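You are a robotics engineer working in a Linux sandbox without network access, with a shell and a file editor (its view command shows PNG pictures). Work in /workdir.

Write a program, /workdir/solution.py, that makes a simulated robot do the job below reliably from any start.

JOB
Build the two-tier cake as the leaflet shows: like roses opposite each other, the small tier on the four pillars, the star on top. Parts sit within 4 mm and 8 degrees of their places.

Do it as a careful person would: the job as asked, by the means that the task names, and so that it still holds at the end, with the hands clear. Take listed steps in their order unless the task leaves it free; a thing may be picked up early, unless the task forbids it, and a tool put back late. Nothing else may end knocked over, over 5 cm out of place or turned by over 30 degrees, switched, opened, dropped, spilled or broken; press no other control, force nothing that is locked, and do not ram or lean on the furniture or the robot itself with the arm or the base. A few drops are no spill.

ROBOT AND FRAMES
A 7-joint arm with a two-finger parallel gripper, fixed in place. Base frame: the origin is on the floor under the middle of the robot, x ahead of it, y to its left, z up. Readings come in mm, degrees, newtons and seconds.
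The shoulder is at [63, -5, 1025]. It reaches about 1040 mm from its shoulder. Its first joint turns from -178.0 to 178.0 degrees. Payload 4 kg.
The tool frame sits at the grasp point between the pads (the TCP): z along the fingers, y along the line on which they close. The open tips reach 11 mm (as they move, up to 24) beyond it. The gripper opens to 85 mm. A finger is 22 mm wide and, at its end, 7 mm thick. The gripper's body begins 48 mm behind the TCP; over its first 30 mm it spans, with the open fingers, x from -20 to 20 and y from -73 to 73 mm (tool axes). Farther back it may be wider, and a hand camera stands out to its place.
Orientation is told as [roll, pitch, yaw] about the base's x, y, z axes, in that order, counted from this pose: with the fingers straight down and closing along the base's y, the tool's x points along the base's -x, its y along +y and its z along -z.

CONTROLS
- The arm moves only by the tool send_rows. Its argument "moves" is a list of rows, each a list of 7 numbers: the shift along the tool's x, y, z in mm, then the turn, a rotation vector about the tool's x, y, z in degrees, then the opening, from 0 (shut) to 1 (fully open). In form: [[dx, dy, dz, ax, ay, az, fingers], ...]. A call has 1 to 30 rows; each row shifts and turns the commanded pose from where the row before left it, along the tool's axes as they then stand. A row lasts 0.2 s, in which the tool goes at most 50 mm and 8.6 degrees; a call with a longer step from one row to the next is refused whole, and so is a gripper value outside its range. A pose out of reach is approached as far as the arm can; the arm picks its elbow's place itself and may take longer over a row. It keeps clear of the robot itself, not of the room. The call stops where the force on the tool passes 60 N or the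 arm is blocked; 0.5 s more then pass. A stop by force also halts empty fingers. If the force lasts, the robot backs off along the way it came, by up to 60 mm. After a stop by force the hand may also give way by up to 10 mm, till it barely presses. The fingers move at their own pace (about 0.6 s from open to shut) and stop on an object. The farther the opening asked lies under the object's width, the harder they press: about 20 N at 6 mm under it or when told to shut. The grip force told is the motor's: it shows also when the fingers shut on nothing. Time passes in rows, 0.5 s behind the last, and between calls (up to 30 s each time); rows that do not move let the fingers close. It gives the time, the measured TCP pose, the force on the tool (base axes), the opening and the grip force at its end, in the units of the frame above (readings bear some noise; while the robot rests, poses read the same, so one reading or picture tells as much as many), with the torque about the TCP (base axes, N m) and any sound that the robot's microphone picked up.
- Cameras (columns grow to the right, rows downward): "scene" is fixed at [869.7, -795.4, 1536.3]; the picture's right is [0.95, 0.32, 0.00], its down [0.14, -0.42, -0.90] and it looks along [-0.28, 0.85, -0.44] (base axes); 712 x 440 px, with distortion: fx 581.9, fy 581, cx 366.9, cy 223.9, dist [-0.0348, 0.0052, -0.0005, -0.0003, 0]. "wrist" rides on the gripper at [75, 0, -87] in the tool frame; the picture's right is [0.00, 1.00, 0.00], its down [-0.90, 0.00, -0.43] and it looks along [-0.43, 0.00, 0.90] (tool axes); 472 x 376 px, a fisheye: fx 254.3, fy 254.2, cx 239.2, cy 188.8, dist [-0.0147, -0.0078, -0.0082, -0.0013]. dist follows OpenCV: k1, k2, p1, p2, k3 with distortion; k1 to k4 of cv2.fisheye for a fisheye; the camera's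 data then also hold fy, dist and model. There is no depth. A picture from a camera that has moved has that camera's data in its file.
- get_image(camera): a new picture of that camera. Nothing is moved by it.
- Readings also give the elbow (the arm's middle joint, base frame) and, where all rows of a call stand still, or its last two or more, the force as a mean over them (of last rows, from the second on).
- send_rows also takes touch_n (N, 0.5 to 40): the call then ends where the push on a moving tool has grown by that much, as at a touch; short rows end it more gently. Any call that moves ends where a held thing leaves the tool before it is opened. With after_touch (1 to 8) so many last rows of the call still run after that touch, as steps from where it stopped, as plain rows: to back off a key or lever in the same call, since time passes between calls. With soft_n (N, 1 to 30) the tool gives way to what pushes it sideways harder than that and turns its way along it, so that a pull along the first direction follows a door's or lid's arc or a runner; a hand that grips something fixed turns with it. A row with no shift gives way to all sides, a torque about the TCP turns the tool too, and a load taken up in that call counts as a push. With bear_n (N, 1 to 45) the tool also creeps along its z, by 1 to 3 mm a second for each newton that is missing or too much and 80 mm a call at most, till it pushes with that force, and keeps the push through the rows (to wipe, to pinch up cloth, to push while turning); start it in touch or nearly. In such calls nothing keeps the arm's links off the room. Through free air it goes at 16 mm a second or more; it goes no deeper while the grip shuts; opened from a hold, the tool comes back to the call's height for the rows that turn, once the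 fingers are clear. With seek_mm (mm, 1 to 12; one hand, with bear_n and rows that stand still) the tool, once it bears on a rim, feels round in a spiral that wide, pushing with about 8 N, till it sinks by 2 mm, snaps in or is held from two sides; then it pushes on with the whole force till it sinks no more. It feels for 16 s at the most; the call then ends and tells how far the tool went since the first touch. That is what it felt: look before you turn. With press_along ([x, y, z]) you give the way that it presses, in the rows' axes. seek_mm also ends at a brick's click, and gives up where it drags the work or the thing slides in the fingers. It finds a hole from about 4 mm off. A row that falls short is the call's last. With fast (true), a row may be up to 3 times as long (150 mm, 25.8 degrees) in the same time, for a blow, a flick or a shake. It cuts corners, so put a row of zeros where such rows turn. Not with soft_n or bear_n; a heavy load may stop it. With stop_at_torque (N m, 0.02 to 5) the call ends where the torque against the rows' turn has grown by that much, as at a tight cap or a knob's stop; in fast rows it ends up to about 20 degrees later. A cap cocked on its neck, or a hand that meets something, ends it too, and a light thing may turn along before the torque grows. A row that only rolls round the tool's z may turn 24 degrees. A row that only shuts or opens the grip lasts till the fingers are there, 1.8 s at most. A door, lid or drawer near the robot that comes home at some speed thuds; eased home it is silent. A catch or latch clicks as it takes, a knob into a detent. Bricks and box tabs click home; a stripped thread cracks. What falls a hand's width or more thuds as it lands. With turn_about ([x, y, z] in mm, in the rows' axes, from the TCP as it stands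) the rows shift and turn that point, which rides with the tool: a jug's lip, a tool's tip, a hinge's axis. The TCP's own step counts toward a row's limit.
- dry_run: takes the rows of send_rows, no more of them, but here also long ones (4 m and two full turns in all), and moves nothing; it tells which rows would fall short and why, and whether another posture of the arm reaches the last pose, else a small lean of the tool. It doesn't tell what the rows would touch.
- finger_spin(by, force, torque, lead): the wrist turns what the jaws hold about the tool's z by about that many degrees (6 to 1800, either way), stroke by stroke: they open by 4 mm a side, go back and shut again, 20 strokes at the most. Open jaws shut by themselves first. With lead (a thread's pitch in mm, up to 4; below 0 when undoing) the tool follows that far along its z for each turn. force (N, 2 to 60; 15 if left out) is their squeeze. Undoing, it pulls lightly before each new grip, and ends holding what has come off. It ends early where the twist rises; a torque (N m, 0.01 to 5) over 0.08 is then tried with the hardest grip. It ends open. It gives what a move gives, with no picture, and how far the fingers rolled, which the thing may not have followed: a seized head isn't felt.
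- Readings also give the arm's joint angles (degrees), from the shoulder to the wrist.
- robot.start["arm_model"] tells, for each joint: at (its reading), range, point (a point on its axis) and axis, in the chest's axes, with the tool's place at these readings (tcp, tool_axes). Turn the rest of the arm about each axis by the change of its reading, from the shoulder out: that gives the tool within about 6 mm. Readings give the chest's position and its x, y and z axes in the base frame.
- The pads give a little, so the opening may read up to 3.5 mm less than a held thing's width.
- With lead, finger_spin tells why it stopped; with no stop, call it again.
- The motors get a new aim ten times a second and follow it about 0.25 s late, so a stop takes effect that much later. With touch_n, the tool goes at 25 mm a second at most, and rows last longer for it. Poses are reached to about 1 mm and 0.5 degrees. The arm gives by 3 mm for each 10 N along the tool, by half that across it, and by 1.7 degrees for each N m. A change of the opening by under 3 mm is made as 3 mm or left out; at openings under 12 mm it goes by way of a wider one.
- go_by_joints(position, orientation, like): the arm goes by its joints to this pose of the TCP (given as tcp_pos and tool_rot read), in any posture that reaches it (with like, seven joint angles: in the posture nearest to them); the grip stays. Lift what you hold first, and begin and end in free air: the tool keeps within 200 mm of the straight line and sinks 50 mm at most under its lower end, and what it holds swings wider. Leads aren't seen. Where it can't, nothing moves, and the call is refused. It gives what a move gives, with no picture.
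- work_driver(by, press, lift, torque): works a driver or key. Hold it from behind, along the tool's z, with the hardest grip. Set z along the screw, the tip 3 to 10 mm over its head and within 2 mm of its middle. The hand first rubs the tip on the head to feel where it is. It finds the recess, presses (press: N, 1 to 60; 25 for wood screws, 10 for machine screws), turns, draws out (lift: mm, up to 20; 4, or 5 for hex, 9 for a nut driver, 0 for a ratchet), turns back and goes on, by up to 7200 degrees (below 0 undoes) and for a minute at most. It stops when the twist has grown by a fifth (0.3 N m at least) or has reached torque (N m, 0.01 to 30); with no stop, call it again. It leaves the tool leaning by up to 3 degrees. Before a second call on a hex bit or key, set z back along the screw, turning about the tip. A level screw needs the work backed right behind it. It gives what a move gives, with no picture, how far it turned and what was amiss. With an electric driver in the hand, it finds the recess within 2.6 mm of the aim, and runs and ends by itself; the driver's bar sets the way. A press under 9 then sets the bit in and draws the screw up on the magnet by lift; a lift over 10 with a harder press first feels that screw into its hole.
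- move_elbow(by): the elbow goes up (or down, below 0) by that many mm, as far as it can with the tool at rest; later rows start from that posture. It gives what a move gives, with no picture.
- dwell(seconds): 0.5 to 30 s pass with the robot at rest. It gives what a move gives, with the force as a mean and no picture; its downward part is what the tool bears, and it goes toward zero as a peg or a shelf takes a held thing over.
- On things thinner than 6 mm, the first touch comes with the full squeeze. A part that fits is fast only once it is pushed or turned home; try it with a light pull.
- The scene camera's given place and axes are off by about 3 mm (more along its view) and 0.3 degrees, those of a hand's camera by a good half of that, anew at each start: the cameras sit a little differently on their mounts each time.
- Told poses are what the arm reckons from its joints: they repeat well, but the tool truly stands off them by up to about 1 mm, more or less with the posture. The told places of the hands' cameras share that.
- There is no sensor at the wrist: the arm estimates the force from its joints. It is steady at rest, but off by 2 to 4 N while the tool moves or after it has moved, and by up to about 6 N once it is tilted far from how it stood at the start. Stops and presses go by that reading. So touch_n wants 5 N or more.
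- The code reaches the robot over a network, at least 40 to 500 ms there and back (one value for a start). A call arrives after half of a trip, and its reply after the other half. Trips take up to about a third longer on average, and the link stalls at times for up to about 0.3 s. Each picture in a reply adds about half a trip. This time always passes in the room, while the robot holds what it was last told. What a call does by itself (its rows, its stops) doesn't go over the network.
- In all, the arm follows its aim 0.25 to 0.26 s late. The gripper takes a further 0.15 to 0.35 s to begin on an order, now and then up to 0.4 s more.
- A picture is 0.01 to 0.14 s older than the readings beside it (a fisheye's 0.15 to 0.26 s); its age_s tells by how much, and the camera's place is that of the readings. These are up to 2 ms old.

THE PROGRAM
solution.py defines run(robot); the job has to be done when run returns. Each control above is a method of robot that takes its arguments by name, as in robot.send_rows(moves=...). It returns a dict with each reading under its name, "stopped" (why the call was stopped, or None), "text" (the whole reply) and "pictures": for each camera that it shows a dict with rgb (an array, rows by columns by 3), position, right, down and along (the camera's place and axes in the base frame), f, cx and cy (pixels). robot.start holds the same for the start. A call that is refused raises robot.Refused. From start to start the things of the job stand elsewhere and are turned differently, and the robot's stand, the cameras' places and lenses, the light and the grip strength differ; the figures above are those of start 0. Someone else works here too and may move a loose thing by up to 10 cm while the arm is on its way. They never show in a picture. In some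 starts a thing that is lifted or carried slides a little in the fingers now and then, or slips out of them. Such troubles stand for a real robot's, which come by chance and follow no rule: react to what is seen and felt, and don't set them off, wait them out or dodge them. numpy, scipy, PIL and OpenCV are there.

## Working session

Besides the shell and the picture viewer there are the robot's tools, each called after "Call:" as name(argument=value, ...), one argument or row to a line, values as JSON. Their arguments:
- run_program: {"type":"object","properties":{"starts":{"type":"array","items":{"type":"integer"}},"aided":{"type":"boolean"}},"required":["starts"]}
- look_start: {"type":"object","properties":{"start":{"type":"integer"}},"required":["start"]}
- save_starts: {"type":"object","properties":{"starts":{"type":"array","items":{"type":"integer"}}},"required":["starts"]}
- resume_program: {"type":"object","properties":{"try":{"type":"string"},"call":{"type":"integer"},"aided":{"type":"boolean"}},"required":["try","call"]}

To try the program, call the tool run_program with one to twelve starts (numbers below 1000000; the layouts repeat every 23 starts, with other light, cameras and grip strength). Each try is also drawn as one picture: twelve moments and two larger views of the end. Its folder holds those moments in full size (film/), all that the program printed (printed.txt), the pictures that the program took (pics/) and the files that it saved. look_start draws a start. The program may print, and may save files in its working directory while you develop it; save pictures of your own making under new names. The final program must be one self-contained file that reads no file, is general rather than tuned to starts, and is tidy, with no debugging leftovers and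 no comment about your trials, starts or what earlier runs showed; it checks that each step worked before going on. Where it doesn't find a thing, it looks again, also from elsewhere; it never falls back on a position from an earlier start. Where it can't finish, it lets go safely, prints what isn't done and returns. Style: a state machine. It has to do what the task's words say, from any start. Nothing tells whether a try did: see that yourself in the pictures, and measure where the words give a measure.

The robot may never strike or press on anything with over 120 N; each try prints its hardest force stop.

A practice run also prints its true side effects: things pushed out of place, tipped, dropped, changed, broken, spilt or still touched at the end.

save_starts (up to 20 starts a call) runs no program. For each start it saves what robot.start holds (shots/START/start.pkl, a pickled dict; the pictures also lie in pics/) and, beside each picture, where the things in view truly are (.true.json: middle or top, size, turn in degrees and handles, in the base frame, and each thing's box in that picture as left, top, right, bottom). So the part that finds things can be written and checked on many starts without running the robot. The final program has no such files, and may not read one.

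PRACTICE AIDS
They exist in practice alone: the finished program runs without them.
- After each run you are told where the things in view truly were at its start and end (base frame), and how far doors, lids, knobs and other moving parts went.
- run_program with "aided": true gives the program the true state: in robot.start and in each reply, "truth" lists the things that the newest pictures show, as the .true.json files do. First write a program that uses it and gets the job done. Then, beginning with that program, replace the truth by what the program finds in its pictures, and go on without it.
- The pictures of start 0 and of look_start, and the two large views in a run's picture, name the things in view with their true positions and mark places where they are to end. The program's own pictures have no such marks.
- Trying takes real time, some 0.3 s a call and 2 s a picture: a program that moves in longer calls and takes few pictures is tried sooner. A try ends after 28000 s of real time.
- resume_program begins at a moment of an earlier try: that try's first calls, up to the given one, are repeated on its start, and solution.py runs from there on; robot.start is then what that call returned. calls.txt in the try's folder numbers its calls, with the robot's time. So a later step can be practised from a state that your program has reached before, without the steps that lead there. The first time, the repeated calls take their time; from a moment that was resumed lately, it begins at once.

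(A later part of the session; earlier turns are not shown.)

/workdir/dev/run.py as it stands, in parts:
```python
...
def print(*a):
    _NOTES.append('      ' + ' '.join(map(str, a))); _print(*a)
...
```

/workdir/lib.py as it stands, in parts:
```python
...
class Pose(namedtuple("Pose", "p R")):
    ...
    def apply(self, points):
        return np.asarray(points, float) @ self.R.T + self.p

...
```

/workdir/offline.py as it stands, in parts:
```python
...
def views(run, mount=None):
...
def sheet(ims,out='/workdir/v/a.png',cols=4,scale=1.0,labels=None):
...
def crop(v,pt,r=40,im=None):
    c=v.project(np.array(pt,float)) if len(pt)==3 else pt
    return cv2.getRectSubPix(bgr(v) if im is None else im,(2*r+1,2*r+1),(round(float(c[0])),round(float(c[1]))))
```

```bash
cd /workdir && cat src/h_job.py src/z_run.py dev/*.py
```

```text
# --------------------------------------------------------------------------------------
# The job
# --------------------------------------------------------------------------------------
State = enum.Enum("State", "SURVEY CHOOSE FIND PICK LAY INSERT FETCH_TIER SET_TIER CHECK "
                           "RECOVER FINISH DONE")
Step = namedtuple("Step", "name kind colour hole")
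Part = namedtuple("Part", "kind colour pose")

# The leaflet's steps. Holes count as in CAKE_HOLES; the star's plane holds the yellow roses.
STEPS = [Step("back pink rose", ROSE, "pink", 1), Step("left yellow rose", ROSE, "yellow", 2),
         Step("right yellow rose", ROSE, "yellow", 0), Step("front pink rose", ROSE, "pink", 3),
         Step("back left pillar", PILLAR, None, 5), Step("back right pillar", PILLAR, None, 4),
         Step("front left pillar", PILLAR, None, 6), Step("front right pillar", PILLAR, None, 7),
         Step("small tier", TIER, None, None), Step("star", STAR, None, None)]
SEATED = {ROSE: ROSE_TIP - ROSE_BASE, PILLAR: PILLAR_TIP - PILLAR_BASE, STAR: 40.0}
GUIDED = {ROSE: 20.0, PILLAR: 66.0, STAR: 25.0}      # how deep a tip goes while it is held
PILLAR_HEIGHT = PILLAR_BASE - PILLAR_CAP


class Job:
    def __init__(self, robot):
        self.arm = Arm(robot)
        self.planner = Planner(self.arm)
        self.things = self.planner.things
        self.cake = self.bench = self.tier = None
        self.parts = {}                     # the loose parts by name
        self.names = (f"part {number}" for number in itertools.count())
        self.done, self.tries = [], {}
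        self.step = self.target = self.load = self.places = None

    def run(self):
        state = State.SURVEY
        while state is not State.DONE:
            try:
                state = getattr(self, state.name.lower())()
            except Trouble as trouble:
                print(f"{self.step.name if self.step else 'survey'}: {trouble}")
                state = State.FINISH if state is State.RECOVER else State.RECOVER

    # ---- looking ------------------------------------------------------------------------
    def look_from(self, eye, target):
        """A view of the target from about there, as a list that is empty if there is none."""
        pose = self.planner.viewpoint(eye, target, self.load)
        if pose is None:
            return []
        self.planner.travel(pose, self.load)
        return [self.arm.look()]

    def look_round(self, target, height, radius, count, first=0.0):
        """Views of the target from a circle above it."""
        angles = bearing(self.arm.kinematics.outward(target)) + first + np.arange(count) * 360 / count
        return [view for eye in target + height * Z + radius * heading(angles)
                for view in self.look_from(eye, target)]

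    def on_counter(self, point):
        x, y, z = self.bench.local(point)
        return COUNTER_END < x < 440 and COUNTER_FRONT < y < 330 and 2 < z < CAKE_HEIGHT + 40

    def beside_cake(self, point):
        return self.on_counter(point) and self.cake.local(point)[0] < -BOARD_RADIUS - 20

    def note(self, part):
        """Enters a loose part, in place of an earlier entry for it."""
        for name, known in list(self.parts.items()):
            if known.kind is part.kind and length(known.pose.p - part.pose.p) < 20:
                self.forget(name)
        name = next(self.names)
        self.parts[name], self.things[name] = part, part.kind.solids(part.pose)
        return name

    def forget(self, name):
        self.parts.pop(name, None)
        self.things.pop(name, None)

    def note_roses(self, views):
        """Enters the loose roses that the views show; returns the names of the well seen ones."""
        seated = [self.hole(step) for step in self.done if step.kind is ROSE]
        sockets = self.bench.apply(flat(RACK_ROSE_SOCKETS) + (RACK_HEIGHT - SOCKET_DEPTH) * Z)
        names = []
        for colour in ("pink", "yellow"):
            for head in find_heads(views, colour, self.on_counter):
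                if any(length(head - 12 * Z - hole) < 12 for hole in seated):
                    continue
                pose = lying_rose(views, colour, head, self.bench.p[2])
                for socket in sockets[length(head - ROSE_TIP * Z - sockets) < 7]:
                    pose = upright(ROSE, np.r_[head[:2], socket[2]])
                if pose is not None:
                    names.append(self.note(Part(ROSE, colour, pose)))
        return names

    def hole(self, step):
        """The mouth of the hole that the step's part goes into."""
        if step.kind is STAR:
            return self.tier.p + TIER_HEIGHT * Z
        return self.cake.apply(CAKE_HOLES[step.hole])

    # ---- states -------------------------------------------------------------------------
    def survey(self):
        """Finds the large tier, calibrates the camera on it and maps the bench."""
        arm, planner = self.arm, self.planner
        self.things["counter"] = [Cylinder(np.zeros(3), Z, 3000, 0, COUNTER_HEIGHT + 160)]
        home, views, cake = planner.home(), [], None
        for angle in (0, 35, -35, 70, -70, 105, -105):
            planner.travel(home.turned(Z, angle, arm.kinematics.shoulder))
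            views.append(arm.look())
            cake = find_cake(views[-1], COUNTER_HEIGHT + CAKE_HEIGHT)
            if cake is not None:
                break
        else:
            raise Trouble("the large tier is not in sight")

        outward = arm.kinematics.outward(cake.p)
        for distance, tilt, swing, twist in ((220, 15, 0, 0), (240, 15, 0, 80), (240, 15, 0, -80),
                                             (230, 42, 0, 0), (250, 35, -60, -50), (250, 35, 60, 50)):
            way = turn(Z, swing) @ outward
            rotation = axes(-Z * cos(tilt) + way * sin(tilt), way) @ turn(Z, twist)
            sight = unit(rotation @ arm.camera.R @ [0, -0.2, 1])
            pose = Pose(cake.p - distance * sight - rotation @ arm.camera.p, rotation)
            if np.isfinite(planner.costs([[pose]], arm.opening, 5, 6)[0]):
                planner.travel(pose)
                views.append(arm.look())
        cake, misfit = calibrate(views, cake)
        if misfit > 1.5:
            raise Trouble("the pictures of the large tier disagree")

        counter = cake.p[2] - CAKE_HEIGHT
        bench = find_rack(views, counter, cake)
        for angle in (-35, -55, 35, 55):
            if bench is None:
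                spot = Pose(cake.p, np.eye(3)).turned(Z, angle, arm.kinematics.shoulder).p
                views += self.look_from(spot + 280 * Z, spot)
                bench = find_rack(views, counter, cake)
        if bench is None:
            raise Trouble("the rack is not in sight")
        self.bench, self.cake = bench, nearest_quarter(cake, bench.yaw)
        leaflet = find_leaflet(views, bench, cake)
        if leaflet is None:
            raise Trouble("the leaflet is not in sight")
        self.things.update(fixtures(bench), cake=cake_solids(cake), leaflet=leaflet_solids(leaflet))
        self.things["rack's load"] = [Box(bench, (-130, 130), (-20, 20), (0, 140))]

        for x, y in ((-90, -70), (100, -70), (100, 130), (-90, 130)):
            views += self.look_from(bench.apply([x, y, 310]), bench.apply([x, 0.8 * y, 0]))
        self.bench = bench = refine_rack(views, bench) or bench
        self.things.update(fixtures(bench))
        del self.things["rack's load"]
        floor = (RACK_HEIGHT - SOCKET_DEPTH) * Z
        for socket in flat(RACK_PILLAR_SOCKETS):
            self.note(Part(PILLAR, None, upright(PILLAR, bench.apply(socket + floor))))
        self.note(Part(STAR, None, upright(STAR, bench.apply(floor), bench.R[:, 0])))
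        self.note_roses(views[-4:])
        self.tier = find_tier(views, counter + STAND_HEIGHT, bench.yaw, self.beside_cake)
        if self.tier is not None:
            self.things["small tier"] = TIER.solids(self.tier)
        return State.CHOOSE

    def choose(self):
        """Takes up the leaflet's next step."""
        self.step = next((step for step in STEPS if step not in self.done), None)
        if self.step is None:
            return State.FINISH
        self.tries[self.step] = self.tries.get(self.step, 0) + 1
        if self.tries[self.step] > 6:
            return State.FINISH
        return State.FETCH_TIER if self.step.kind is TIER else State.FIND

    def candidates(self):
        names = [name for name, part in self.parts.items()
                 if (part.kind, part.colour) == (self.step.kind, self.step.colour)]
        return sorted(names, key=lambda name: (name != self.target,
                                               length(self.parts[name].pose.p - self.cake.p)))

    def find(self):
        """Measures the pose of a part for the present step."""
        self.arm.grip(FULL_OPENING)
        if self.step.kind is not ROSE:
            self.target = self.candidates()[0]
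            self.look_round(self.parts[self.target].pose.p, 190, 80, 3)
            return State.PICK
        if not self.candidates():
            self.note_roses([view for x, y in itertools.product((-120, 20, 150), (-80, 50, 180))
                             for view in self.look_from(self.bench.apply([x, y, 290]),
                                                        self.bench.apply([x, y, 0]))])
        if not self.candidates():
            raise Trouble("no such part is in sight")
        name = self.candidates()[0]
        place = self.parts[name].pose.p
        self.forget(name)
        seen = self.note_roses(self.look_round(place, 230, 80, 3, 60.0 * self.tries[self.step]))
        seen = [name for name in seen if name in self.candidates()
                and length(self.parts[name].pose.p - place) < 40]
        if not seen:
            raise Trouble("the part is not where it was")
        self.target = seen[0]
        return State.PICK

    def pick(self):
        """Takes the part: so that it can be inserted, or else so that it can be laid down."""
        arm, planner, name = self.arm, self.planner, self.target
        kind, colour, pose = self.parts[name]
        rolls = np.array([0.0, 180.0]) if kind is STAR else np.arange(0.0, 360.0, 10.0)
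        plan = planner.plan_pick(name, pose, TO_INSERT[kind],
                                 lambda load: self.insert_options(load)[1].min(), rolls)
        self.places = None
        if kind in TO_LAY and (plan is None or plan[0] > 2.5 + self.tries[self.step]):
            places = planner.resting_places(name, kind, self.bench)
            other = planner.plan_pick(name, pose, TO_LAY[kind], lambda load: planner.lay_options(
                name, load, places)[1].min(), rolls)
            if other is not None and (plan is None or other[0] < plan[0]):
                plan, self.places = other, places
        if plan is None:
            raise Trouble("the part can not be reached")
        _, grasp, load = plan

        arm.grip(load.width + SPARE_OPENING)
        planner.travel(grasp.shifted(-APPROACH * grasp.axis))
        view = arm.look()
        if kind is ROSE and not rose_shows(view, colour, pose):
            raise Trouble("the part has moved")
        if not arm.straight(grasp, step=5.0, touch_n=8):
            raise Trouble("the fingers met something")
        arm.grip(0)
        self.load = load
        if abs(arm.opening - load.width) > 5:
            raise Trouble(f"the fingers shut to {arm.opening} mm")
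        self.forget(name)
        arm.look()
        arm.straight(grasp.shifted(45 * Z), step=8.0)
        self.check_load()
        arm.look()
        return State.INSERT if self.places is None else State.LAY

    def check_load(self):
        if self.arm.opening < min(self.load.width / 2, self.load.width - 2.5):
            self.load = None
            raise Trouble("the part has left the fingers")

    def let_go(self):
        """Opens the fingers a little and draws them back."""
        arm, width = self.arm, self.load.width
        arm.grip(width + SPARE_OPENING)
        self.load = None
        arm.look()
        arm.straight(arm.aim.shifted(-APPROACH * arm.aim.axis), step=10.0)

    def lay(self):
        """Lays the part down where it can be taken up better."""
        arm, load = self.arm, self.load
        tools, costs = self.planner.lay_options(self.target, load, self.places)
        tool = tools[costs.argmin()]
        self.planner.travel(tool.shifted(30 * Z), load)
        self.check_load()
        arm.straight(tool, step=5.0, touch_n=6)
        self.let_go()
        self.target = self.note(Part(load.kind, self.step.colour, tool.times(load.hold)))
        return State.CHOOSE

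    def insert_options(self, load):
        across = self.cake.R[:, 0] if load.kind is STAR else None
        return self.planner.insert_options(load, self.hole(self.step), GUIDED[load.kind], across)

    def insert(self):
        """Guides the tip into its hole along the line of sight, lowers the part and lets go."""
        arm, step, kind = self.arm, self.step, self.step.kind
        hole = self.hole(step)
        tools, costs = self.insert_options(self.load)
        tool = tools[(costs + self.planner.detours(tools) / 3).argmin()]
        across = tool.times(self.load.hold).R[:, 0]
        away = unit((hole - tool.apply(arm.camera.p)) * [1, 1, 0])
        self.planner.travel(tool.shifted(HOVER * Z + 6 * away), self.load)
        for _ in range(4):
            self.check_load()
            view = arm.look()
            part = view.tool.times(self.load.hold)
            if kind is ROSE:
                part = held_rose(view, step.colour, part)
            if part is None:
                raise Trouble("the part's tip does not show")
            hole = dark_spot(view, hole, PILLAR_HOLE if kind is PILLAR else ROSE_HOLE, 5.0)
            if hole is None:
                raise Trouble("the hole is not where it was")
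            self.load = self.load._replace(hold=view.tool.inverse().times(part))
            tool = upright(kind, hole, across).times(self.load.hold.inverse())
            if angle_between(part.axis, -Z) < 2.5:
                break
            arm.straight(tool.shifted(HOVER * Z + 6 * away), step=8.0, swing=3.0)

        tip = part.p + kind.tip * part.axis
        sight, mouth = unit(tip - view.eye), arm.aim.shifted(hole - tip)
        path = line(arm.aim, mouth.shifted(-7 * sight), 5.0)
        path += line(path[-1], mouth.shifted(-1 * Z), 2.5)
        path += line(path[-1], mouth.shifted(-GUIDED[kind] * Z), 4.0)
        arm.follow(path, touch_n=5)
        arm.look()
        print('depth', mouth.p[2] - arm.pose.p[2])
        if mouth.p[2] - arm.pose.p[2] < 0.45 * GUIDED[kind]:
            raise Trouble("the part does not go into its hole")
        self.let_go()
        return State.CHECK

    def check(self):
        """Makes sure that the step's part sits in its place."""
        step = self.step
        if step.kind is not TIER:
            seat = upright(step.kind, self.hole(step) - SEATED[step.kind] * Z, self.cake.R[:, 0])
            self.things[step.name] = step.kind.solids(seat)
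        else:
            seat = self.tier
        self.arm.grip(FULL_OPENING)
        views = self.look_round(seat.p, 200, 90, 2, 90.0)
        self.done.append(step)
        return State.CHOOSE

    def fetch_tier(self):
        """Pinches the small tier's plate and lifts it off its stand."""
        arm, planner = self.arm, self.planner
        arm.grip(FULL_OPENING)
        views = self.look_round(self.tier.p + 25 * Z, 210, 40, 3)
        self.tier = find_tier(views, self.bench.p[2] + STAND_HEIGHT, self.bench.yaw, self.beside_cake)
        if self.tier is None:
            raise Trouble("the small tier is not where it was")
        self.things["small tier"] = TIER.solids(self.tier)
        plans = planner.plan_tier(self.tier, self.cake.shifted(PILLAR_HEIGHT * Z))
        if not plans:
            raise Trouble("the plate can not be reached")
        grasp, load, self.seat = plans[0]
        way = unit(grasp.axis * [1, 1, 0])
        arm.grip(TIER_OPENING)
        planner.travel(grasp.shifted(-APPROACH * way))
        arm.look()
        if not arm.straight(grasp, step=5.0, touch_n=7):
            raise Trouble("the fingers met something")
        arm.look()
        for opening in (32, 22, 13, 0):
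            arm.grip(opening)
        self.load = load
        arm.look()
        self.check_load()
        del self.things["small tier"]
        lifted = self.tier.times(load.hold.inverse())
        arm.straight(lifted.shifted(40 * Z), step=4.0, swing=1.5)
        arm.look()
        return State.SET_TIER

    def set_tier(self):
        """Lowers the plate's holes over the pillars' pegs."""
        arm, load = self.arm, self.load
        tool = self.seat.times(load.hold.inverse())
        self.planner.travel(tool.shifted(35 * Z), load)
        self.check_load()
        arm.look()
        arm.straight(tool.shifted(16 * Z), step=4.0)
        arm.look()
        arm.straight(tool.shifted(1 * Z), step=2.0, touch_n=6)
        arm.look()
        arm.grip(TIER_RELEASE)
        self.load = None
        arm.look()
        arm.straight(arm.aim.shifted(-50 * arm.aim.axis), step=6.0)
        arm.look()
        self.tier = self.seat
        self.things["small tier"] = TIER.solids(self.tier)
        return State.CHECK

    def recover(self):
        if self.load is not None:
            return State.FINISH
        return State.CHOOSE if self.step else State.FINISH

    def finish(self):
        missing = [step.name for step in STEPS if step not in self.done]
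        print("Not done: " + ", ".join(missing) if missing else "The cake is built.")
        return State.DONE


def run(robot):
    Job(robot).run()


# ===== development hooks =====
import pickle as _pk
np.set_printoptions(precision=1, suppress=True, linewidth=200)
_LOG = []
_STATE = {'call': 0, 'truth': None, 'tag': ''}
class _Spy:
    def __init__(s, robot): s._r = robot; s.start = robot.start; s.Refused = robot.Refused
    def __getattr__(s, name):
        f = getattr(s._r, name)
        def call(**k):
            _STATE['call'] += 1
            o = f(**k)
            if 'truth' in o: _STATE['truth'] = o['truth']
            if name == 'dry_run':
                if 'fall short' in o['text']: print('   dry:', o['text'][:260])
            elif name != 'get_image':
                _STATE['last'] = {a: b for a, b in o.items() if a not in ('pictures', 'truth')}
                _CALLS.append('%d %s n=%s %s t=%s p=%s r=%s F=%s T=%s w=%s g=%s j=%s %s %s' % (_STATE['call'], name, len(k.get('moves', [])), {a: b for a, b in k.items() if a != 'moves'}, o.get('time_s'), o.get('tcp_pos'), o.get('tool_rot'), o.get('ft_force'), o.get('ft_torque'), o.get('grip_width'), o.get('grip_force'), o.get('joint angles'), o.get('stopped'), [l for l in o['text'].split('\n') if l.split(':')[0] not in _STD]))
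                extra = [l for l in o['text'].split('\n') if l.split(':')[0] not in _STD and 'joints allow' not in l and 'mean force' not in l and not l.startswith('stopped')]
                if o.get('stopped') or extra: print('   call', _STATE['call'], (o.get('stopped') or '')[:70], extra, o.get('ft_force'))
            return o
        return call
_CALLS = []
_STD = ('time_s', 'tcp_pos', 'tool_rot', 'ft_force', 'ft_torque', 'grip_width', 'grip_force', 'joint angles', 'elbow', 'chest position', 'chest axes')
_look = Arm.look
def _spy_look(self):
    v = _look(self)
    import inspect
    v.tag = _STATE['tag'] or '/'.join(f.function for f in inspect.stack()[1:4][::-1])
    v.n = len(_LOG)
    _LOG.append(dict(tag=v.tag, call=_STATE['call'], rgb=v.rgb.astype(np.uint8), told=tuple(v.told), tool=tuple(v.tool), opening=v.opening, focal=v.focal, centre=v.centre, lens=v.lens, mount=self.mount.copy(), truth=_STATE['truth'], last=_STATE.get('last'), hold=(lambda l: l and tuple(l.hold))(getattr(_STATE.get('job'),'load',None)), step=(lambda x: x and x.name)(getattr(_STATE.get('job'),'step',None))))
    return v
Arm.look = _spy_look
def _save():
    _pk.dump(_LOG, open('views.pkl', 'wb'))
    open('moves.txt', 'w').write('\n'.join(_CALLS))
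import time as _time, traceback as _tb
_SKIP = globals().get('_SKIP', ())
def _wrap(name):
    f = getattr(Job, name)
    def g(self):
        t = _time.process_time(); c = _STATE['call']; n = len(_LOG); r = None
        try:
            r = f(self); return r
        finally:
            l = self.load; x = ''
            if l is not None: x = 'hold %s ax %s w %s' % (l.hold.p, l.hold.axis.round(2).tolist(), self.arm.opening)
            if name in ('find',) and self.target in self.parts: p = self.parts[self.target].pose; x = '%s tilt %.0f' % (self.bench.local(p.p), angle_between(p.axis, -Z))
            _NOTES.append('%s/%s c%d v%d-%d cpu%.0f t%s %s' % (self.step.name if self.step else '', name, c, n, len(_LOG), _time.process_time() - t, (_STATE.get('last') or {}).get('time_s'), x))
    setattr(Job, name, g)
_NOTES = []
for _s in State:
    if hasattr(Job, _s.name.lower()): _wrap(_s.name.lower())
_print = print
def print(*a):
    _NOTES.append('      ' + ' '.join(map(str, a))); _print(*a)
def run(robot):
    job = Job(_Spy(robot)); _STATE['job'] = job
    for s in _SKIP: STEPS.remove([x for x in STEPS if x.name == s][0])
    try: job.run()
    except Exception: print(_tb.format_exc()[-1500:])
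    finally:
        _save(); open('notes.txt', 'w').write('\n'.join(_NOTES) + '\n')
        _pk.dump(dict(cake=job.cake and tuple(job.cake), bench=job.bench and tuple(job.bench), tier=job.tier and tuple(job.tier), mount=job.arm.mount), open('job.pkl', 'wb'))
_SKIP = ("back pink rose", "left yellow rose", "right yellow rose", "front pink rose")
def run(robot):
    robot=_Spy(robot); a=Arm(robot); K=a.kinematics
    T=robot.start['truth']; T=T['things'] if isinstance(T,dict) else T
    st=[t for t in T if 'star' in t['name']][0]['centre']; B=level_pose(st[0],st[1],850,-45)
    big=np.array([t for t in T if 'large' in t['name']][0]['centre']); big[2]=932
    def nat(p,tilt,twist=0,az=None):
        o=K.outward(p) if az is None else heading(az)
        return Pose(np.array(p,float),axes(-Z*cos(tilt)+o*sin(tilt),o)@turn(Z,twist))
    def go(g):
        q1,s=K.solve(*stacked([g])); n=40
        if not np.isfinite(s[0]): return False
        q0=K.solve(*stacked([a.aim]))[0] if np.isfinite(K.strain([a.aim])[0]) else a.joints[None]
        sh=np.linspace(0,1,n+1)[:,None]
        Rs=K.rotations(q0+sh*(q1-q0)); Rs[-1]=g.R
        path=[Pose(p,R) for p,R in zip(a.aim.p+sh*(g.p-a.aim.p),Rs)][1:]
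        ok=a.reaches(path); r=a.glide(path)
        return r
    def shot(tag,g):
        if go(g): _STATE['tag']=tag; a.look()
    o=K.outward(a.pose.p)
    shot('first',nat(K.shoulder*[1,1,0]+o*350+Z*1180,20))
    for u in (-541,-300,-80,90): shot('survey',nat(B.apply([u,-10,300]),10,az=45))
    def aimed(target,dist,tilt,az,twist):
        R=nat(target,tilt,twist,az).R
        look=unit(R@a.camera.R@[0,-.2,1])
        return Pose(target-look*dist-R@a.camera.p,R)
    go(nat(big+Z*200,10))
    for d,tilt,az,tw in [(210,15,45,0),(230,15,45,80),(230,15,45,-80),(220,40,45,0),(240,35,-25,-60)]:
        shot('calib',aimed(big,d,tilt,az,tw))
    go(nat(big+Z*200,10))
    shot('tier',aimed(B.apply([-541,0,70]),220,15,45,0))
    go(nat(big+Z*200,10))
    for t in T:
        if 'rose' in t['name']:
            c=np.array(t['centre']); az=bearing(K.outward(c))
            for off,tilt in ((0,25),(-70,25),(70,25)):
                R=nat(c,tilt,0).R; eye=c+Z*275+heading(az+90)*off-heading(az)*15
                shot('rose',Pose(eye-R@a.camera.p,R))
    _save()
```

```bash
cd /workdir && ls runs runs/012_start0 && cat sv.py tr.py offline.py && cat runs/012_start0/notes.txt && python3 sv.py 012 68-78 c=4 s=1
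```

```text
runs:
002_start1
004_start1
005_start1
006_start8
007_start23
007_start26
007_start30
007_start34
007_start35
007_start39
007_start40
007_start44
008_start9
009_start9
010_start9
011_start9
012_start0

runs/012_start0:
calls.txt
film
film.png
job.pkl
moves.txt
notes.txt
pics
printed.txt
solution.py
views.pkl
# usage: sv.py run i j k-l ...  -> sheet of logged views
from offline import *
import sys
a=sys.argv[1:]; V=views(a[0]); idx=[]; kw=dict(cols=3,scale=1.0); cr=None
for s in a[1:]:
    if s.startswith('c='): kw['cols']=int(s[2:])
    elif s.startswith('s='): kw['scale']=float(s[2:])
    elif s.startswith('r='): cr=int(s[2:])
    elif '-' in s: x,y=map(int,s.split('-')); idx+=range(x,min(y+1,len(V)))
    else: idx.append(int(s))
ims=[bgr(V[i]) if cr is None else crop(V[i],V[i].tool.apply([5,0,45]),cr) for i in idx]
sheet(ims,labels=['%d %s'%(i,V[i].tag.split('/')[-1]) for i in idx],**kw)
# truth changes over the views of an aided run
from offline import *
import sys
V=views(sys.argv[1]); seen=set()
for v in V:
    for t in v.truth or []:
        k=(t['name'],tuple(t['centre']),t.get('tilt'))
        if k not in seen and (v.n>10 or len(sys.argv)>2): print(v.n,v.tag.split('/')[-2:],v.last['time_s'],t['name'],t['centre'],t['yaw'],t.get('tilt'))
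        seen.add(k)
import pickle, glob, json, numpy as np, cv2
import lib
from lib import *
np.set_printoptions(precision=1, suppress=True, linewidth=200)
def views(run, mount=None):
    if not run.startswith('runs'): run=glob.glob('/workdir/runs/%s_*'%run)[0]
    L=pickle.load(open(run+'/views.pkl','rb')); out=[]
    for n,d in enumerate(L):
        v=View.__new__(View); v.rgb=d['rgb'].astype(np.float32); v.told=Pose(*d['told']); v.tool=Pose(*d['tool']); v.opening=d['opening']
        v.focal,v.centre,v.lens=d['focal'],d['centre'],d['lens']; v.mount=d['mount'] if mount is None else mount; v.tag=d['tag']; v.tints={}; v.n=n; v.call=d['call']; v.last=d['last']; v.hold=d.get('hold') and Pose(*d['hold']); v.step=d.get('step')
        t=d['truth']; v.truth=t['things'] if isinstance(t,dict) else t
        out.append(v)
    return out
def bgr(v): return np.ascontiguousarray(v.rgb.astype(np.uint8)[...,::-1])
def sheet(ims,out='/workdir/v/a.png',cols=4,scale=1.0,labels=None):
    ims=[cv2.resize(i,None,fx=scale,fy=scale,interpolation=cv2.INTER_CUBIC if scale>1 else cv2.INTER_AREA) for i in ims]
    ims=[i if i.ndim==3 else cv2.cvtColor(i,cv2.COLOR_GRAY2BGR) for i in ims]
    if labels:
        for i,l in zip(ims,labels): cv2.putText(i,str(l),(3,13),0,.45,(0,0,0),3); cv2.putText(i,str(l),(3,13),0,.45,(0,255,0),1)
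    h=max(i.shape[0] for i in ims); w=max(i.shape[1] for i in ims)
    ims=[cv2.copyMakeBorder(i,0,h-i.shape[0],0,w-i.shape[1],0) for i in ims]
    while len(ims)%cols: ims.append(np.zeros_like(ims[0]))
    cv2.imwrite(out,np.vstack([np.hstack(ims[i:i+cols]) for i in range(0,len(ims),cols)]))
def crop(v,pt,r=40,im=None):
    c=v.project(np.array(pt,float)) if len(pt)==3 else pt
    return cv2.getRectSubPix(bgr(v) if im is None else im,(2*r+1,2*r+1),(round(float(c[0])),round(float(c[1]))))
/survey c0 v0-11 cpu3 t39.0 
back left pillar/choose c33 v11-11 cpu0 t39.0 
back left pillar/find c33 v11-14 cpu0 t49.1 [-112.   -0.  111.] tilt 0
back left pillar/pick c43 v14-17 cpu1 t59.5 hold [0. 0. 0.] ax [0.0, 0.0, 1.0] w 20.7
      depth 65.91260189568811
back left pillar/insert c52 v17-20 cpu0 t71.6 
back left pillar/check c60 v20-22 cpu0 t79.6 
back right pillar/choose c67 v22-22 cpu0 t79.6 
back right pillar/find c67 v22-25 cpu0 t89.5 [-60.  -0. 111.] tilt 0
back right pillar/pick c77 v25-28 cpu1 t100.7 hold [0. 0. 0.] ax [0.21, 0.0, 0.98] w 21.1
      depth 64.70355393906743
back right pillar/insert c86 v28-31 cpu0 t112.9 
back right pillar/check c94 v31-33 cpu0 t121.4 
front left pillar/choose c101 v33-33 cpu0 t121.4 
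front left pillar/find c101 v33-36 cpu0 t131.8 [ 60.   0. 111.] tilt 0
front left pillar/pick c111 v36-39 cpu0 t141.8 hold [0. 0. 0.] ax [0.0, 0.0, 1.0] w 21.1
      depth 63.61382778722259
front left pillar/insert c120 v39-42 cpu1 t155.1 
front left pillar/check c128 v42-44 cpu0 t162.8 
front right pillar/choose c135 v44-44 cpu0 t162.8 
front right pillar/find c135 v44-46 cpu0 t170.5 [112.  -0. 111.] tilt 0
front right pillar/pick c142 v46-49 cpu0 t181.0 hold [0. 0. 0.] ax [0.0, 0.0, 1.0] w 21.1
      depth 63.406134283335405
front right pillar/insert c151 v49-52 cpu1 t193.9 
front right pillar/check c159 v52-54 cpu0 t201.3 
small tier/choose c166 v54-54 cpu0 t201.3 
small tier/fetch_tier c166 v54-61 cpu1 t230.0 hold [31.2 -2.  78. ] ax [0.0, 1.0, -0.0] w 3.5
small tier/set_tier c190 v61-66 cpu1 t242.2 
small tier/check c201 v66-68 cpu0 t258.6 
star/choose c212 v68-68 cpu0 t258.6 
star/find c212 v68-71 cpu0 t268.3 [ 0.  0. 77.] tilt 0
star/pick c222 v71-74 cpu0 t283.0 hold [ 0.  0. 16.] ax [0.34, 0.0, 0.94] w 5.9
         call 236 stopped in row 14: the force on the tool changed by as much as was ask [] [-1.7, 1.1, 2.6]
      depth 12.231334494541443
         call 238  ['heard: thud'] [-1.3, 1.4, 2.1]
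star/insert c232 v74-77 cpu0 t293.0 
star/check c240 v77-79 cpu0 t300.5 
/choose c247 v79-79 cpu0 t300.5 
      The cake is built.
/finish c247 v79-79 cpu0 t300.5 
```

View /workdir/v/a.png

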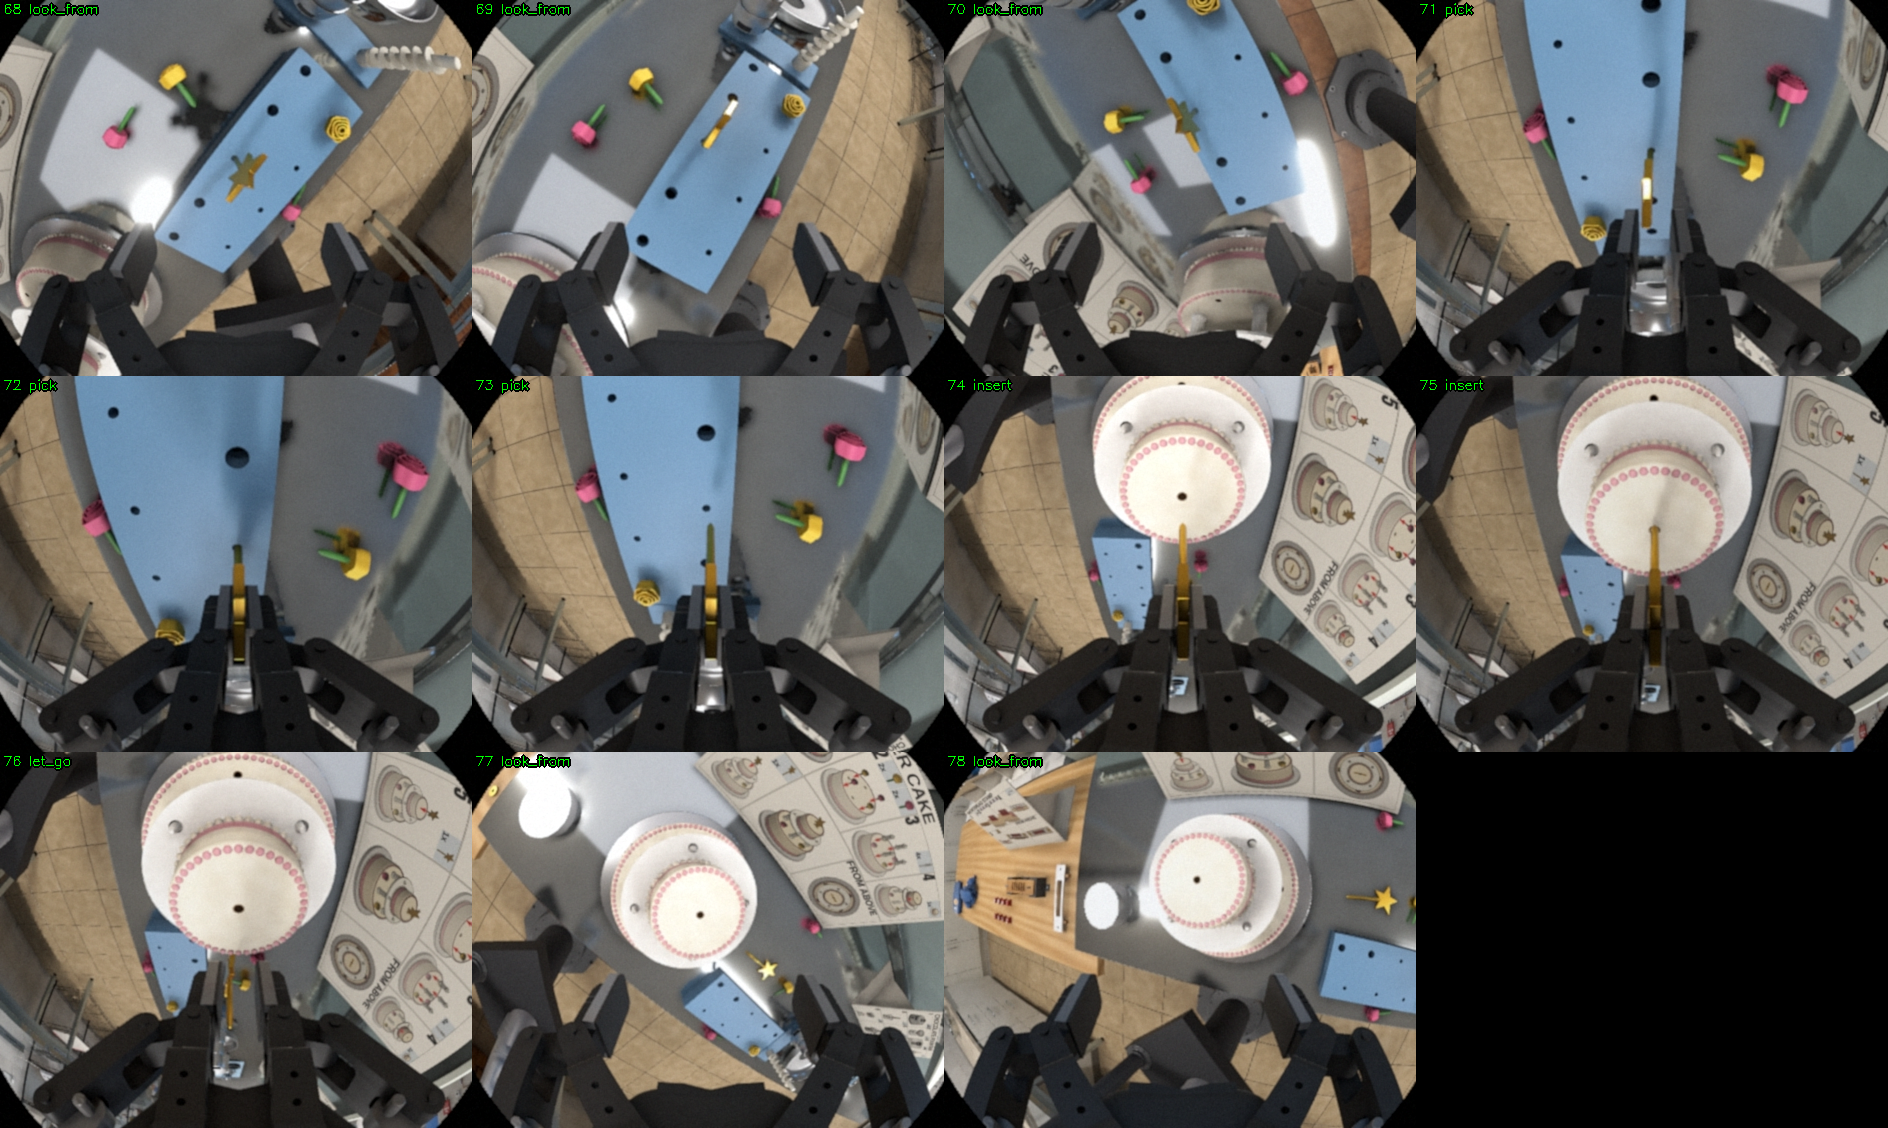

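```bash
cd /workdir && python3 tr.py 012 | tail -32; sed -n '/^22[2-9] /p;/^23[0-9] /p' runs/012_start0/moves.txt | cut -c1-330; python3 -c "
from offline import *
V=views('012')
ims=[crop(V[i],V[i].tool.apply([22,0,75]),45) for i in (72,73,74,75,76)]
sheet(ims,cols=5,scale=4)
import json
print(json.dumps(V[75].truth)[:1500])
"; cat start0/pics/000_scene.json | head -30; ls shots/0 shots/0/* | head -20
```

```text
39 ['g', 'insert'] 146.2 cake pillar [403.0, 368.0, 1017.0] 5.0 2
40 ['g', 'insert'] 152.0 large cake tier [472.0, 374.0, 891.0] -41.0 0
40 ['g', 'insert'] 152.0 cake pillar [406.0, 370.0, 931.0] 5.0 1
41 ['insert', 'let_go'] 153.2 cake pillar [406.0, 369.0, 927.0] 5.0 0
46 ['g', 'pick'] 175.0 fountain base [1017.0, -249.0, 897.0] -45.0 0
47 ['g', 'pick'] 179.0 cake pillar [717.0, 44.0, 920.0] -45.0 1
48 ['g', 'pick'] 181.0 cake pillar [717.0, 44.0, 965.0] -45.0 1
49 ['g', 'insert'] 185.2 cake pillar [472.0, 305.0, 1018.0] -5.0 1
50 ['g', 'insert'] 191.1 cake pillar [476.0, 308.0, 929.0] -5.0 1
51 ['insert', 'let_go'] 192.1 cake pillar [476.0, 308.0, 927.0] -5.0 0
54 ['look_round', 'look_from'] 205.4 thumb nut [103.0, 661.0, 745.0] 45.0 0
54 ['look_round', 'look_from'] 205.4 thumb nut [39.0, 597.0, 745.0] 45.0 0
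54 ['look_round', 'look_from'] 205.4 stamp frame [25.0, 711.0, 755.0] 45.0 0
58 ['g', 'fetch_tier'] 223.4 small cake tier [256.0, 505.0, 921.0] -45.0 0
59 ['g', 'fetch_tier'] 227.9 small cake tier [255.0, 513.0, 927.0] -44.0 10
60 ['g', 'fetch_tier'] 230.0 small cake tier [256.0, 508.0, 962.0] -45.0 1
61 ['g', 'set_tier'] 233.8 small cake tier [471.0, 379.0, 1040.0] -41.0 1
62 ['g', 'set_tier'] 235.6 small cake tier [471.0, 379.0, 1021.0] -41.0 1
63 ['g', 'set_tier'] 238.1 small cake tier [472.0, 379.0, 1007.0] -41.0 1
63 ['g', 'set_tier'] 238.1 cake pillar [467.0, 441.0, 927.0] -14.0 1
63 ['g', 'set_tier'] 238.1 cake pillar [538.0, 380.0, 927.0] -86.0 2
63 ['g', 'set_tier'] 238.1 cake pillar [406.0, 371.0, 927.0] 5.0 1
63 ['g', 'set_tier'] 238.1 cake pillar [476.0, 309.0, 927.0] -6.0 1
64 ['g', 'set_tier'] 239.6 small cake tier [472.0, 376.0, 1006.0] -41.0 0
64 ['g', 'set_tier'] 239.6 cake pillar [538.0, 378.0, 927.0] -86.0 0
72 ['g', 'pick'] 281.0 star topper [639.0, 121.0, 904.0] -45.0 2
73 ['g', 'pick'] 283.0 star topper [641.0, 123.0, 949.0] -45.0 2
74 ['g', 'insert'] 286.7 star topper [478.0, 371.0, 1101.0] -41.0 2
75 ['g', 'insert'] 290.1 star topper [470.0, 377.0, 1073.0] -41.0 3
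76 ['insert', 'let_go'] 291.2 star topper [631.0, 232.0, 902.0] -129.0 80
77 ['look_round', 'look_from'] 297.4 pink sugar rose [768.0, 303.0, 863.0] 52.0 90
77 ['look_round', 'look_from'] 297.4 star topper [651.0, 226.0, 853.0] -127.0 90
223 send_rows n=1 {} t=269.8 p=[608.3, 132.8, 1041.4] r=[-13.4, -7.0, 107.6] F=[-3.1, -0.4, -0.4] T=[0.02, -0.34, -0.12] w=16.4 g=0.0 j=[17.7, 26.7, 14.9, 75.0, -17.5, 68.1, -73.3] None ['mean force: [-3.07, -0.34, -0.39]', "joints allow a turn about the tool's z of: [120.0, -300.0]"]
225 send_rows n=30 {} t=276.4 p=[624.2, 137.3, 983.0] r=[0.0, -20.2, -44.8] F=[0.0, -0.4, 1.7] T=[0.15, 0.11, 0.17] w=16.4 g=0.1 j=[11.9, 35.7, -20.8, 74.1, 33.7, 69.2, 95.3] None ["joints allow a turn about the tool's z of: [330.0, -90.0]"]
226 send_rows n=1 {} t=277.2 p=[624.3, 137.2, 983.4] r=[0.1, -20.2, -44.9] F=[0.0, -0.4, 1.6] T=[0.14, 0.13, 0.16] w=16.4 g=0.0 j=[11.9, 35.7, -20.8, 74.1, 33.7, 69.2, 95.2] None ['mean force: [-0.05, -0.39, 1.62]', "joints allow a turn about the tool's z of: [330.0, -90.0]"]
228 send_rows n=10 {'touch_n': 8} t=279.8 p=[634.9, 126.0, 940.8] r=[0.0, -20.2, -44.9] F=[0.4, 1.7, 3.2] T=[-0.11, 0.06, 0.07] w=16.4 g=0.0 j=[10.8, 38.6, -19.7, 77.1, 35.3, 63.5, 93.8] None ["joints allow a turn about the tool's z of: [330.0, -90.0]"]
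229 send_rows n=1 {} t=281.0 p=[634.2, 125.3, 941.2] r=[-0.3, -20.2, -44.9] F=[-1.7, -0.3, 3.9] T=[-0.2, 0.17, 0.07] w=5.9 g=18.7 j=[10.9, 38.7, -19.7, 76.9, 35.3, 63.9, 93.9] None ['mean force: [-0.89, 0.57, 3.63]', "joints allow a turn about the tool's z of: [330.0, -90.0]"]
231 send_rows n=7 {} t=283.0 p=[635.5, 126.4, 986.5] r=[0.1, -20.2, -44.9] F=[-1.0, 1.8, 1.5] T=[-0.05, -0.18, -0.02] w=5.9 g=19.4 j=[10.6, 36.4, -20.7, 72.3, 33.6, 69.7, 97.2] None ["joints allow a turn about the tool's z of: [330.0, -90.0]"]
234 send_rows n=13 {} t=286.7 p=[473.0, 374.2, 1138.6] r=[0.0, -20.0, -41.3] F=[-1.8, -0.4, 2.1] T=[0.25, -0.27, 0.24] w=5.9 g=19.7 j=[45.0, 37.7, -22.0, 41.5, 34.0, 105.6, 84.0] None ["joints allow a turn about the tool's z of: [280.0, -100.0]"]
236 send_rows n=15 {'touch_n': 5} t=290.1 p=[465.7, 380.2, 1106.9] r=[0.0, -20.0, -41.3] F=[-1.7, 1.1, 2.6] T=[0.02, -0.24, 0.12] w=5.9 g=19.0 j=[44.7, 37.0, -22.4, 48.7, 33.1, 100.3, 80.1] stopped in row 14: the force on the tool changed by as much as was asked; the commanded pose now lies on the row's line, as far along as the
238 send_rows n=1 {} t=291.2 p=[465.6, 380.3, 1106.4] r=[0.0, -19.9, -41.3] F=[-1.3, 1.4, 2.1] T=[-0.06, -0.14, 0.12] w=16.8 g=0.1 j=[44.7, 37.0, -22.4, 48.9, 33.1, 100.1, 80.0] None ['mean force: [-1.31, 1.19, 2.35]', "joints allow a turn about the tool's z of: [280.0, -100.0]", 'heard: thud']
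[{"name": "large cake tier", "centre": [472.0, 374.0, 891.0], "size": [250.0, 250.0, 82.0], "yaw": -41.0, "tilt": 0, "foot_top_z": [850.0, 932.0]}, {"name": "small cake tier", "centre": [472.0, 376.0, 1006.0], "size": [164.0, 164.0, 52.0], "yaw": -41.0, "tilt": 0, "foot_top_z": [979.0, 1032.0]}, {"name": "cake pillar", "centre": [467.0, 440.0, 927.0], "size": [22.0, 22.0, 130.0], "yaw": -14.0, "tilt": 0, "foot_top_z": [862.0, 992.0]}, {"name": "pink sugar rose", "centre": [568.0, 54.0, 863.0], "size": [26.0, 26.0, 49.0], "yaw": -121.0, "tilt": 90, "foot_top_z": [850.0, 876.0]}, {"name": "cake pillar", "centre": [538.0, 378.0, 927.0], "size": [22.0, 22.0, 130.0], "yaw": -86.0, "tilt": 0, "foot_top_z": [862.0, 992.0]}, {"name": "pink sugar rose", "centre": [688.0, 231.0, 863.0], "size": [26.0, 26.0, 49.0], "yaw": -135.0, "tilt": 90, "foot_top_z": [850.0, 876.0]}, {"name": "cake pillar", "centre": [406.0, 369.0, 927.0], "size": [22.0, 22.0, 130.0], "yaw": 5.0, "tilt": 0, "foot_top_z": [862.0, 992.0]}, {"name": "yellow sugar rose", "centre": [714.0, 163.0, 863.0], "size": [26.0, 26.0, 49.0], "yaw": 116.0, "tilt": 90, "foot_top_z": [850.0, 876.0]}, {"name": "cake pillar", "centre": [476.0, 308.0, 927.0], "size": [22.0, 22.0, 130.0], "yaw": -5.0, "tilt": 0, "foot_top_z": [862.0, 992.0]}, {"name": "yellow sugar rose", "centre": [659.0, 16.0, 880.0], "size": [26.0, 26.0, 49.0], "yaw": -45.0, "tilt": 2, "foot_top_z": [855.0, 905.0]}, {"name": "star topper", "centre": [470.0, 377.0, 10
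{"position": [869.7, -795.4, 1536.3], "right": [0.9489, 0.3157, 0.0], "down": [0.1384, -0.4161, -0.8987], "along": [-0.2837, 0.8528, -0.4385], "f": 581.9, "cx": 366.9, "cy": 223.9, "fy": 581.0, "dist": [-0.0348, 0.0052, -0.0005, -0.0003, 0], "model": "radial", "age_s": 0.101}shots/0/start.pkl

shots/0:
pics
start.pkl

shots/0/pics:
000_scene.json
000_scene.png
000_scene.true.json
000_wrist.json
000_wrist.png
000_wrist.true.json
```

View /workdir/v/a.png

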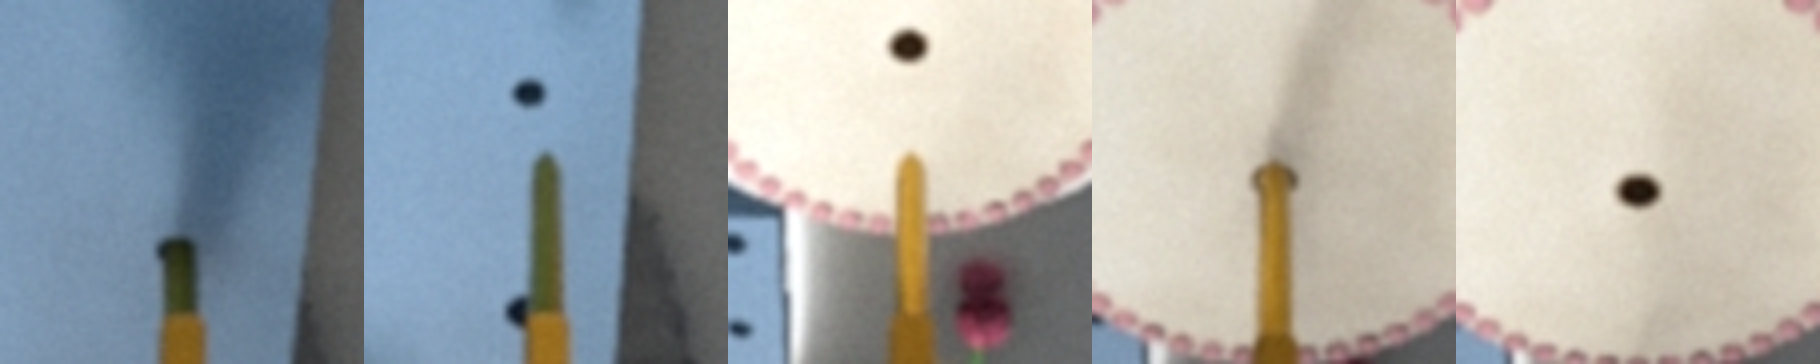

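```bash
cd /workdir && grep -n "" runs/012_start0/calls.txt | sed -n '1,3p;205,216p' | cut -c1-160; cat runs/012_start0/printed.txt | tail -5; printf 'def run(robot):\n    robot.dwell(seconds=1)\n' > solution.py; python3 -c "
from offline import *
V=views('012')
for i in (71,74,75,77): print([t for t in V[i].truth if 'star' in t['name']])"
```

```text
1:1 0.1 s dry_run
2:2 5.2 s send_rows
3:3 5.2 s get_image
205:205 251.5 s send_rows
206:206 252.7 s go_by_joints
207:207 252.7 s dry_run
208:208 255.1 s send_rows
209:209 255.1 s get_image
210:210 255.2 s dry_run
211:211 258.6 s send_rows
212:212 258.6 s get_image
213:213 259.4 s send_rows
214:214 259.5 s dry_run
215:215 262.3 s send_rows
216:216 262.3 s get_image
depth 63.406134283335405
   call 236 stopped in row 14: the force on the tool changed by as much as was ask [] [-1.7, 1.1, 2.6]
depth 12.231334494541443
   call 238  ['heard: thud'] [-1.3, 1.4, 2.1]
The cake is built.
[{'name': 'star topper', 'centre': [638.0, 120.0, 904.0], 'size': [49.0, 6.0, 98.0], 'yaw': -45.0, 'tilt': 2, 'foot_top_z': [854.0, 954.0]}]
[{'name': 'star topper', 'centre': [478.0, 371.0, 1101.0], 'size': [49.0, 6.0, 98.0], 'yaw': -41.0, 'tilt': 2, 'foot_top_z': [1051.0, 1151.0]}]
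[{'name': 'star topper', 'centre': [470.0, 377.0, 1073.0], 'size': [49.0, 6.0, 98.0], 'yaw': -41.0, 'tilt': 3, 'foot_top_z': [1023.0, 1124.0]}]
[{'name': 'star topper', 'centre': [651.0, 226.0, 853.0], 'size': [49.0, 6.0, 98.0], 'yaw': -127.0, 'tilt': 90, 'foot_top_z': [850.0, 856.0]}]
```

Call:
resume_program(
  try="012_start0",
  call=212,
  aided=true,
)

```text
start 0: the program ran to its end; ended at 260 s after 1 calls; force stops 0; side effects: tc upper broken; picture: runs/013_start0/film.png
truly, at the start (base frame, mm): large cake tier middle [472.0, 375.0, 891.0], turned -41.0 degrees; small cake tier middle [256.0, 503.0, 921.0], turned -45.0 degrees; cake pillar middle [559.0, 201.0, 920.0], turned -45.0 degrees; pink sugar rose middle [568.0, 54.0, 863.0], turned -121.0 degrees; cake pillar middle [595.0, 164.0, 920.0], turned -45.0 degrees; pink sugar rose middle [688.0, 231.0, 863.0], turned -135.0 degrees; cake pillar middle [682.0, 80.0, 920.0], turned -45.0 degrees; yellow sugar rose middle [714.0, 163.0, 863.0], turned 116.0 degrees; cake pillar middle [717.0, 42.0, 920.0], turned -45.0 degrees; yellow sugar rose middle [659.0, 16.0, 880.0], turned -45.0 degrees; star topper middle [638.0, 120.0, 904.0], turned -45.0 degrees
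truly, at the end (base frame, mm): large cake tier middle [472.0, 374.0, 891.0], turned -41.0 degrees; small cake tier middle [472.0, 376.0, 1006.0], turned -41.0 degrees; pink sugar rose middle [568.0, 54.0, 863.0], turned -121.0 degrees; cake pillar middle [538.0, 378.0, 927.0], turned -86.0 degrees; pink sugar rose middle [688.0, 231.0, 863.0], turned -135.0 degrees; cake pillar middle [406.0, 369.0, 927.0], turned 5.0 degrees; yellow sugar rose middle [714.0, 163.0, 863.0], turned 116.0 degrees; cake pillar middle [476.0, 308.0, 927.0], turned -5.0 degrees; yellow sugar rose middle [659.0, 16.0, 880.0], turned -45.0 degrees; star topper middle [638.0, 120.0, 904.0], turned -45.0 degrees; cake leaflet middle [701.0, 517.0, 983.0], turned -41.0 degrees
```

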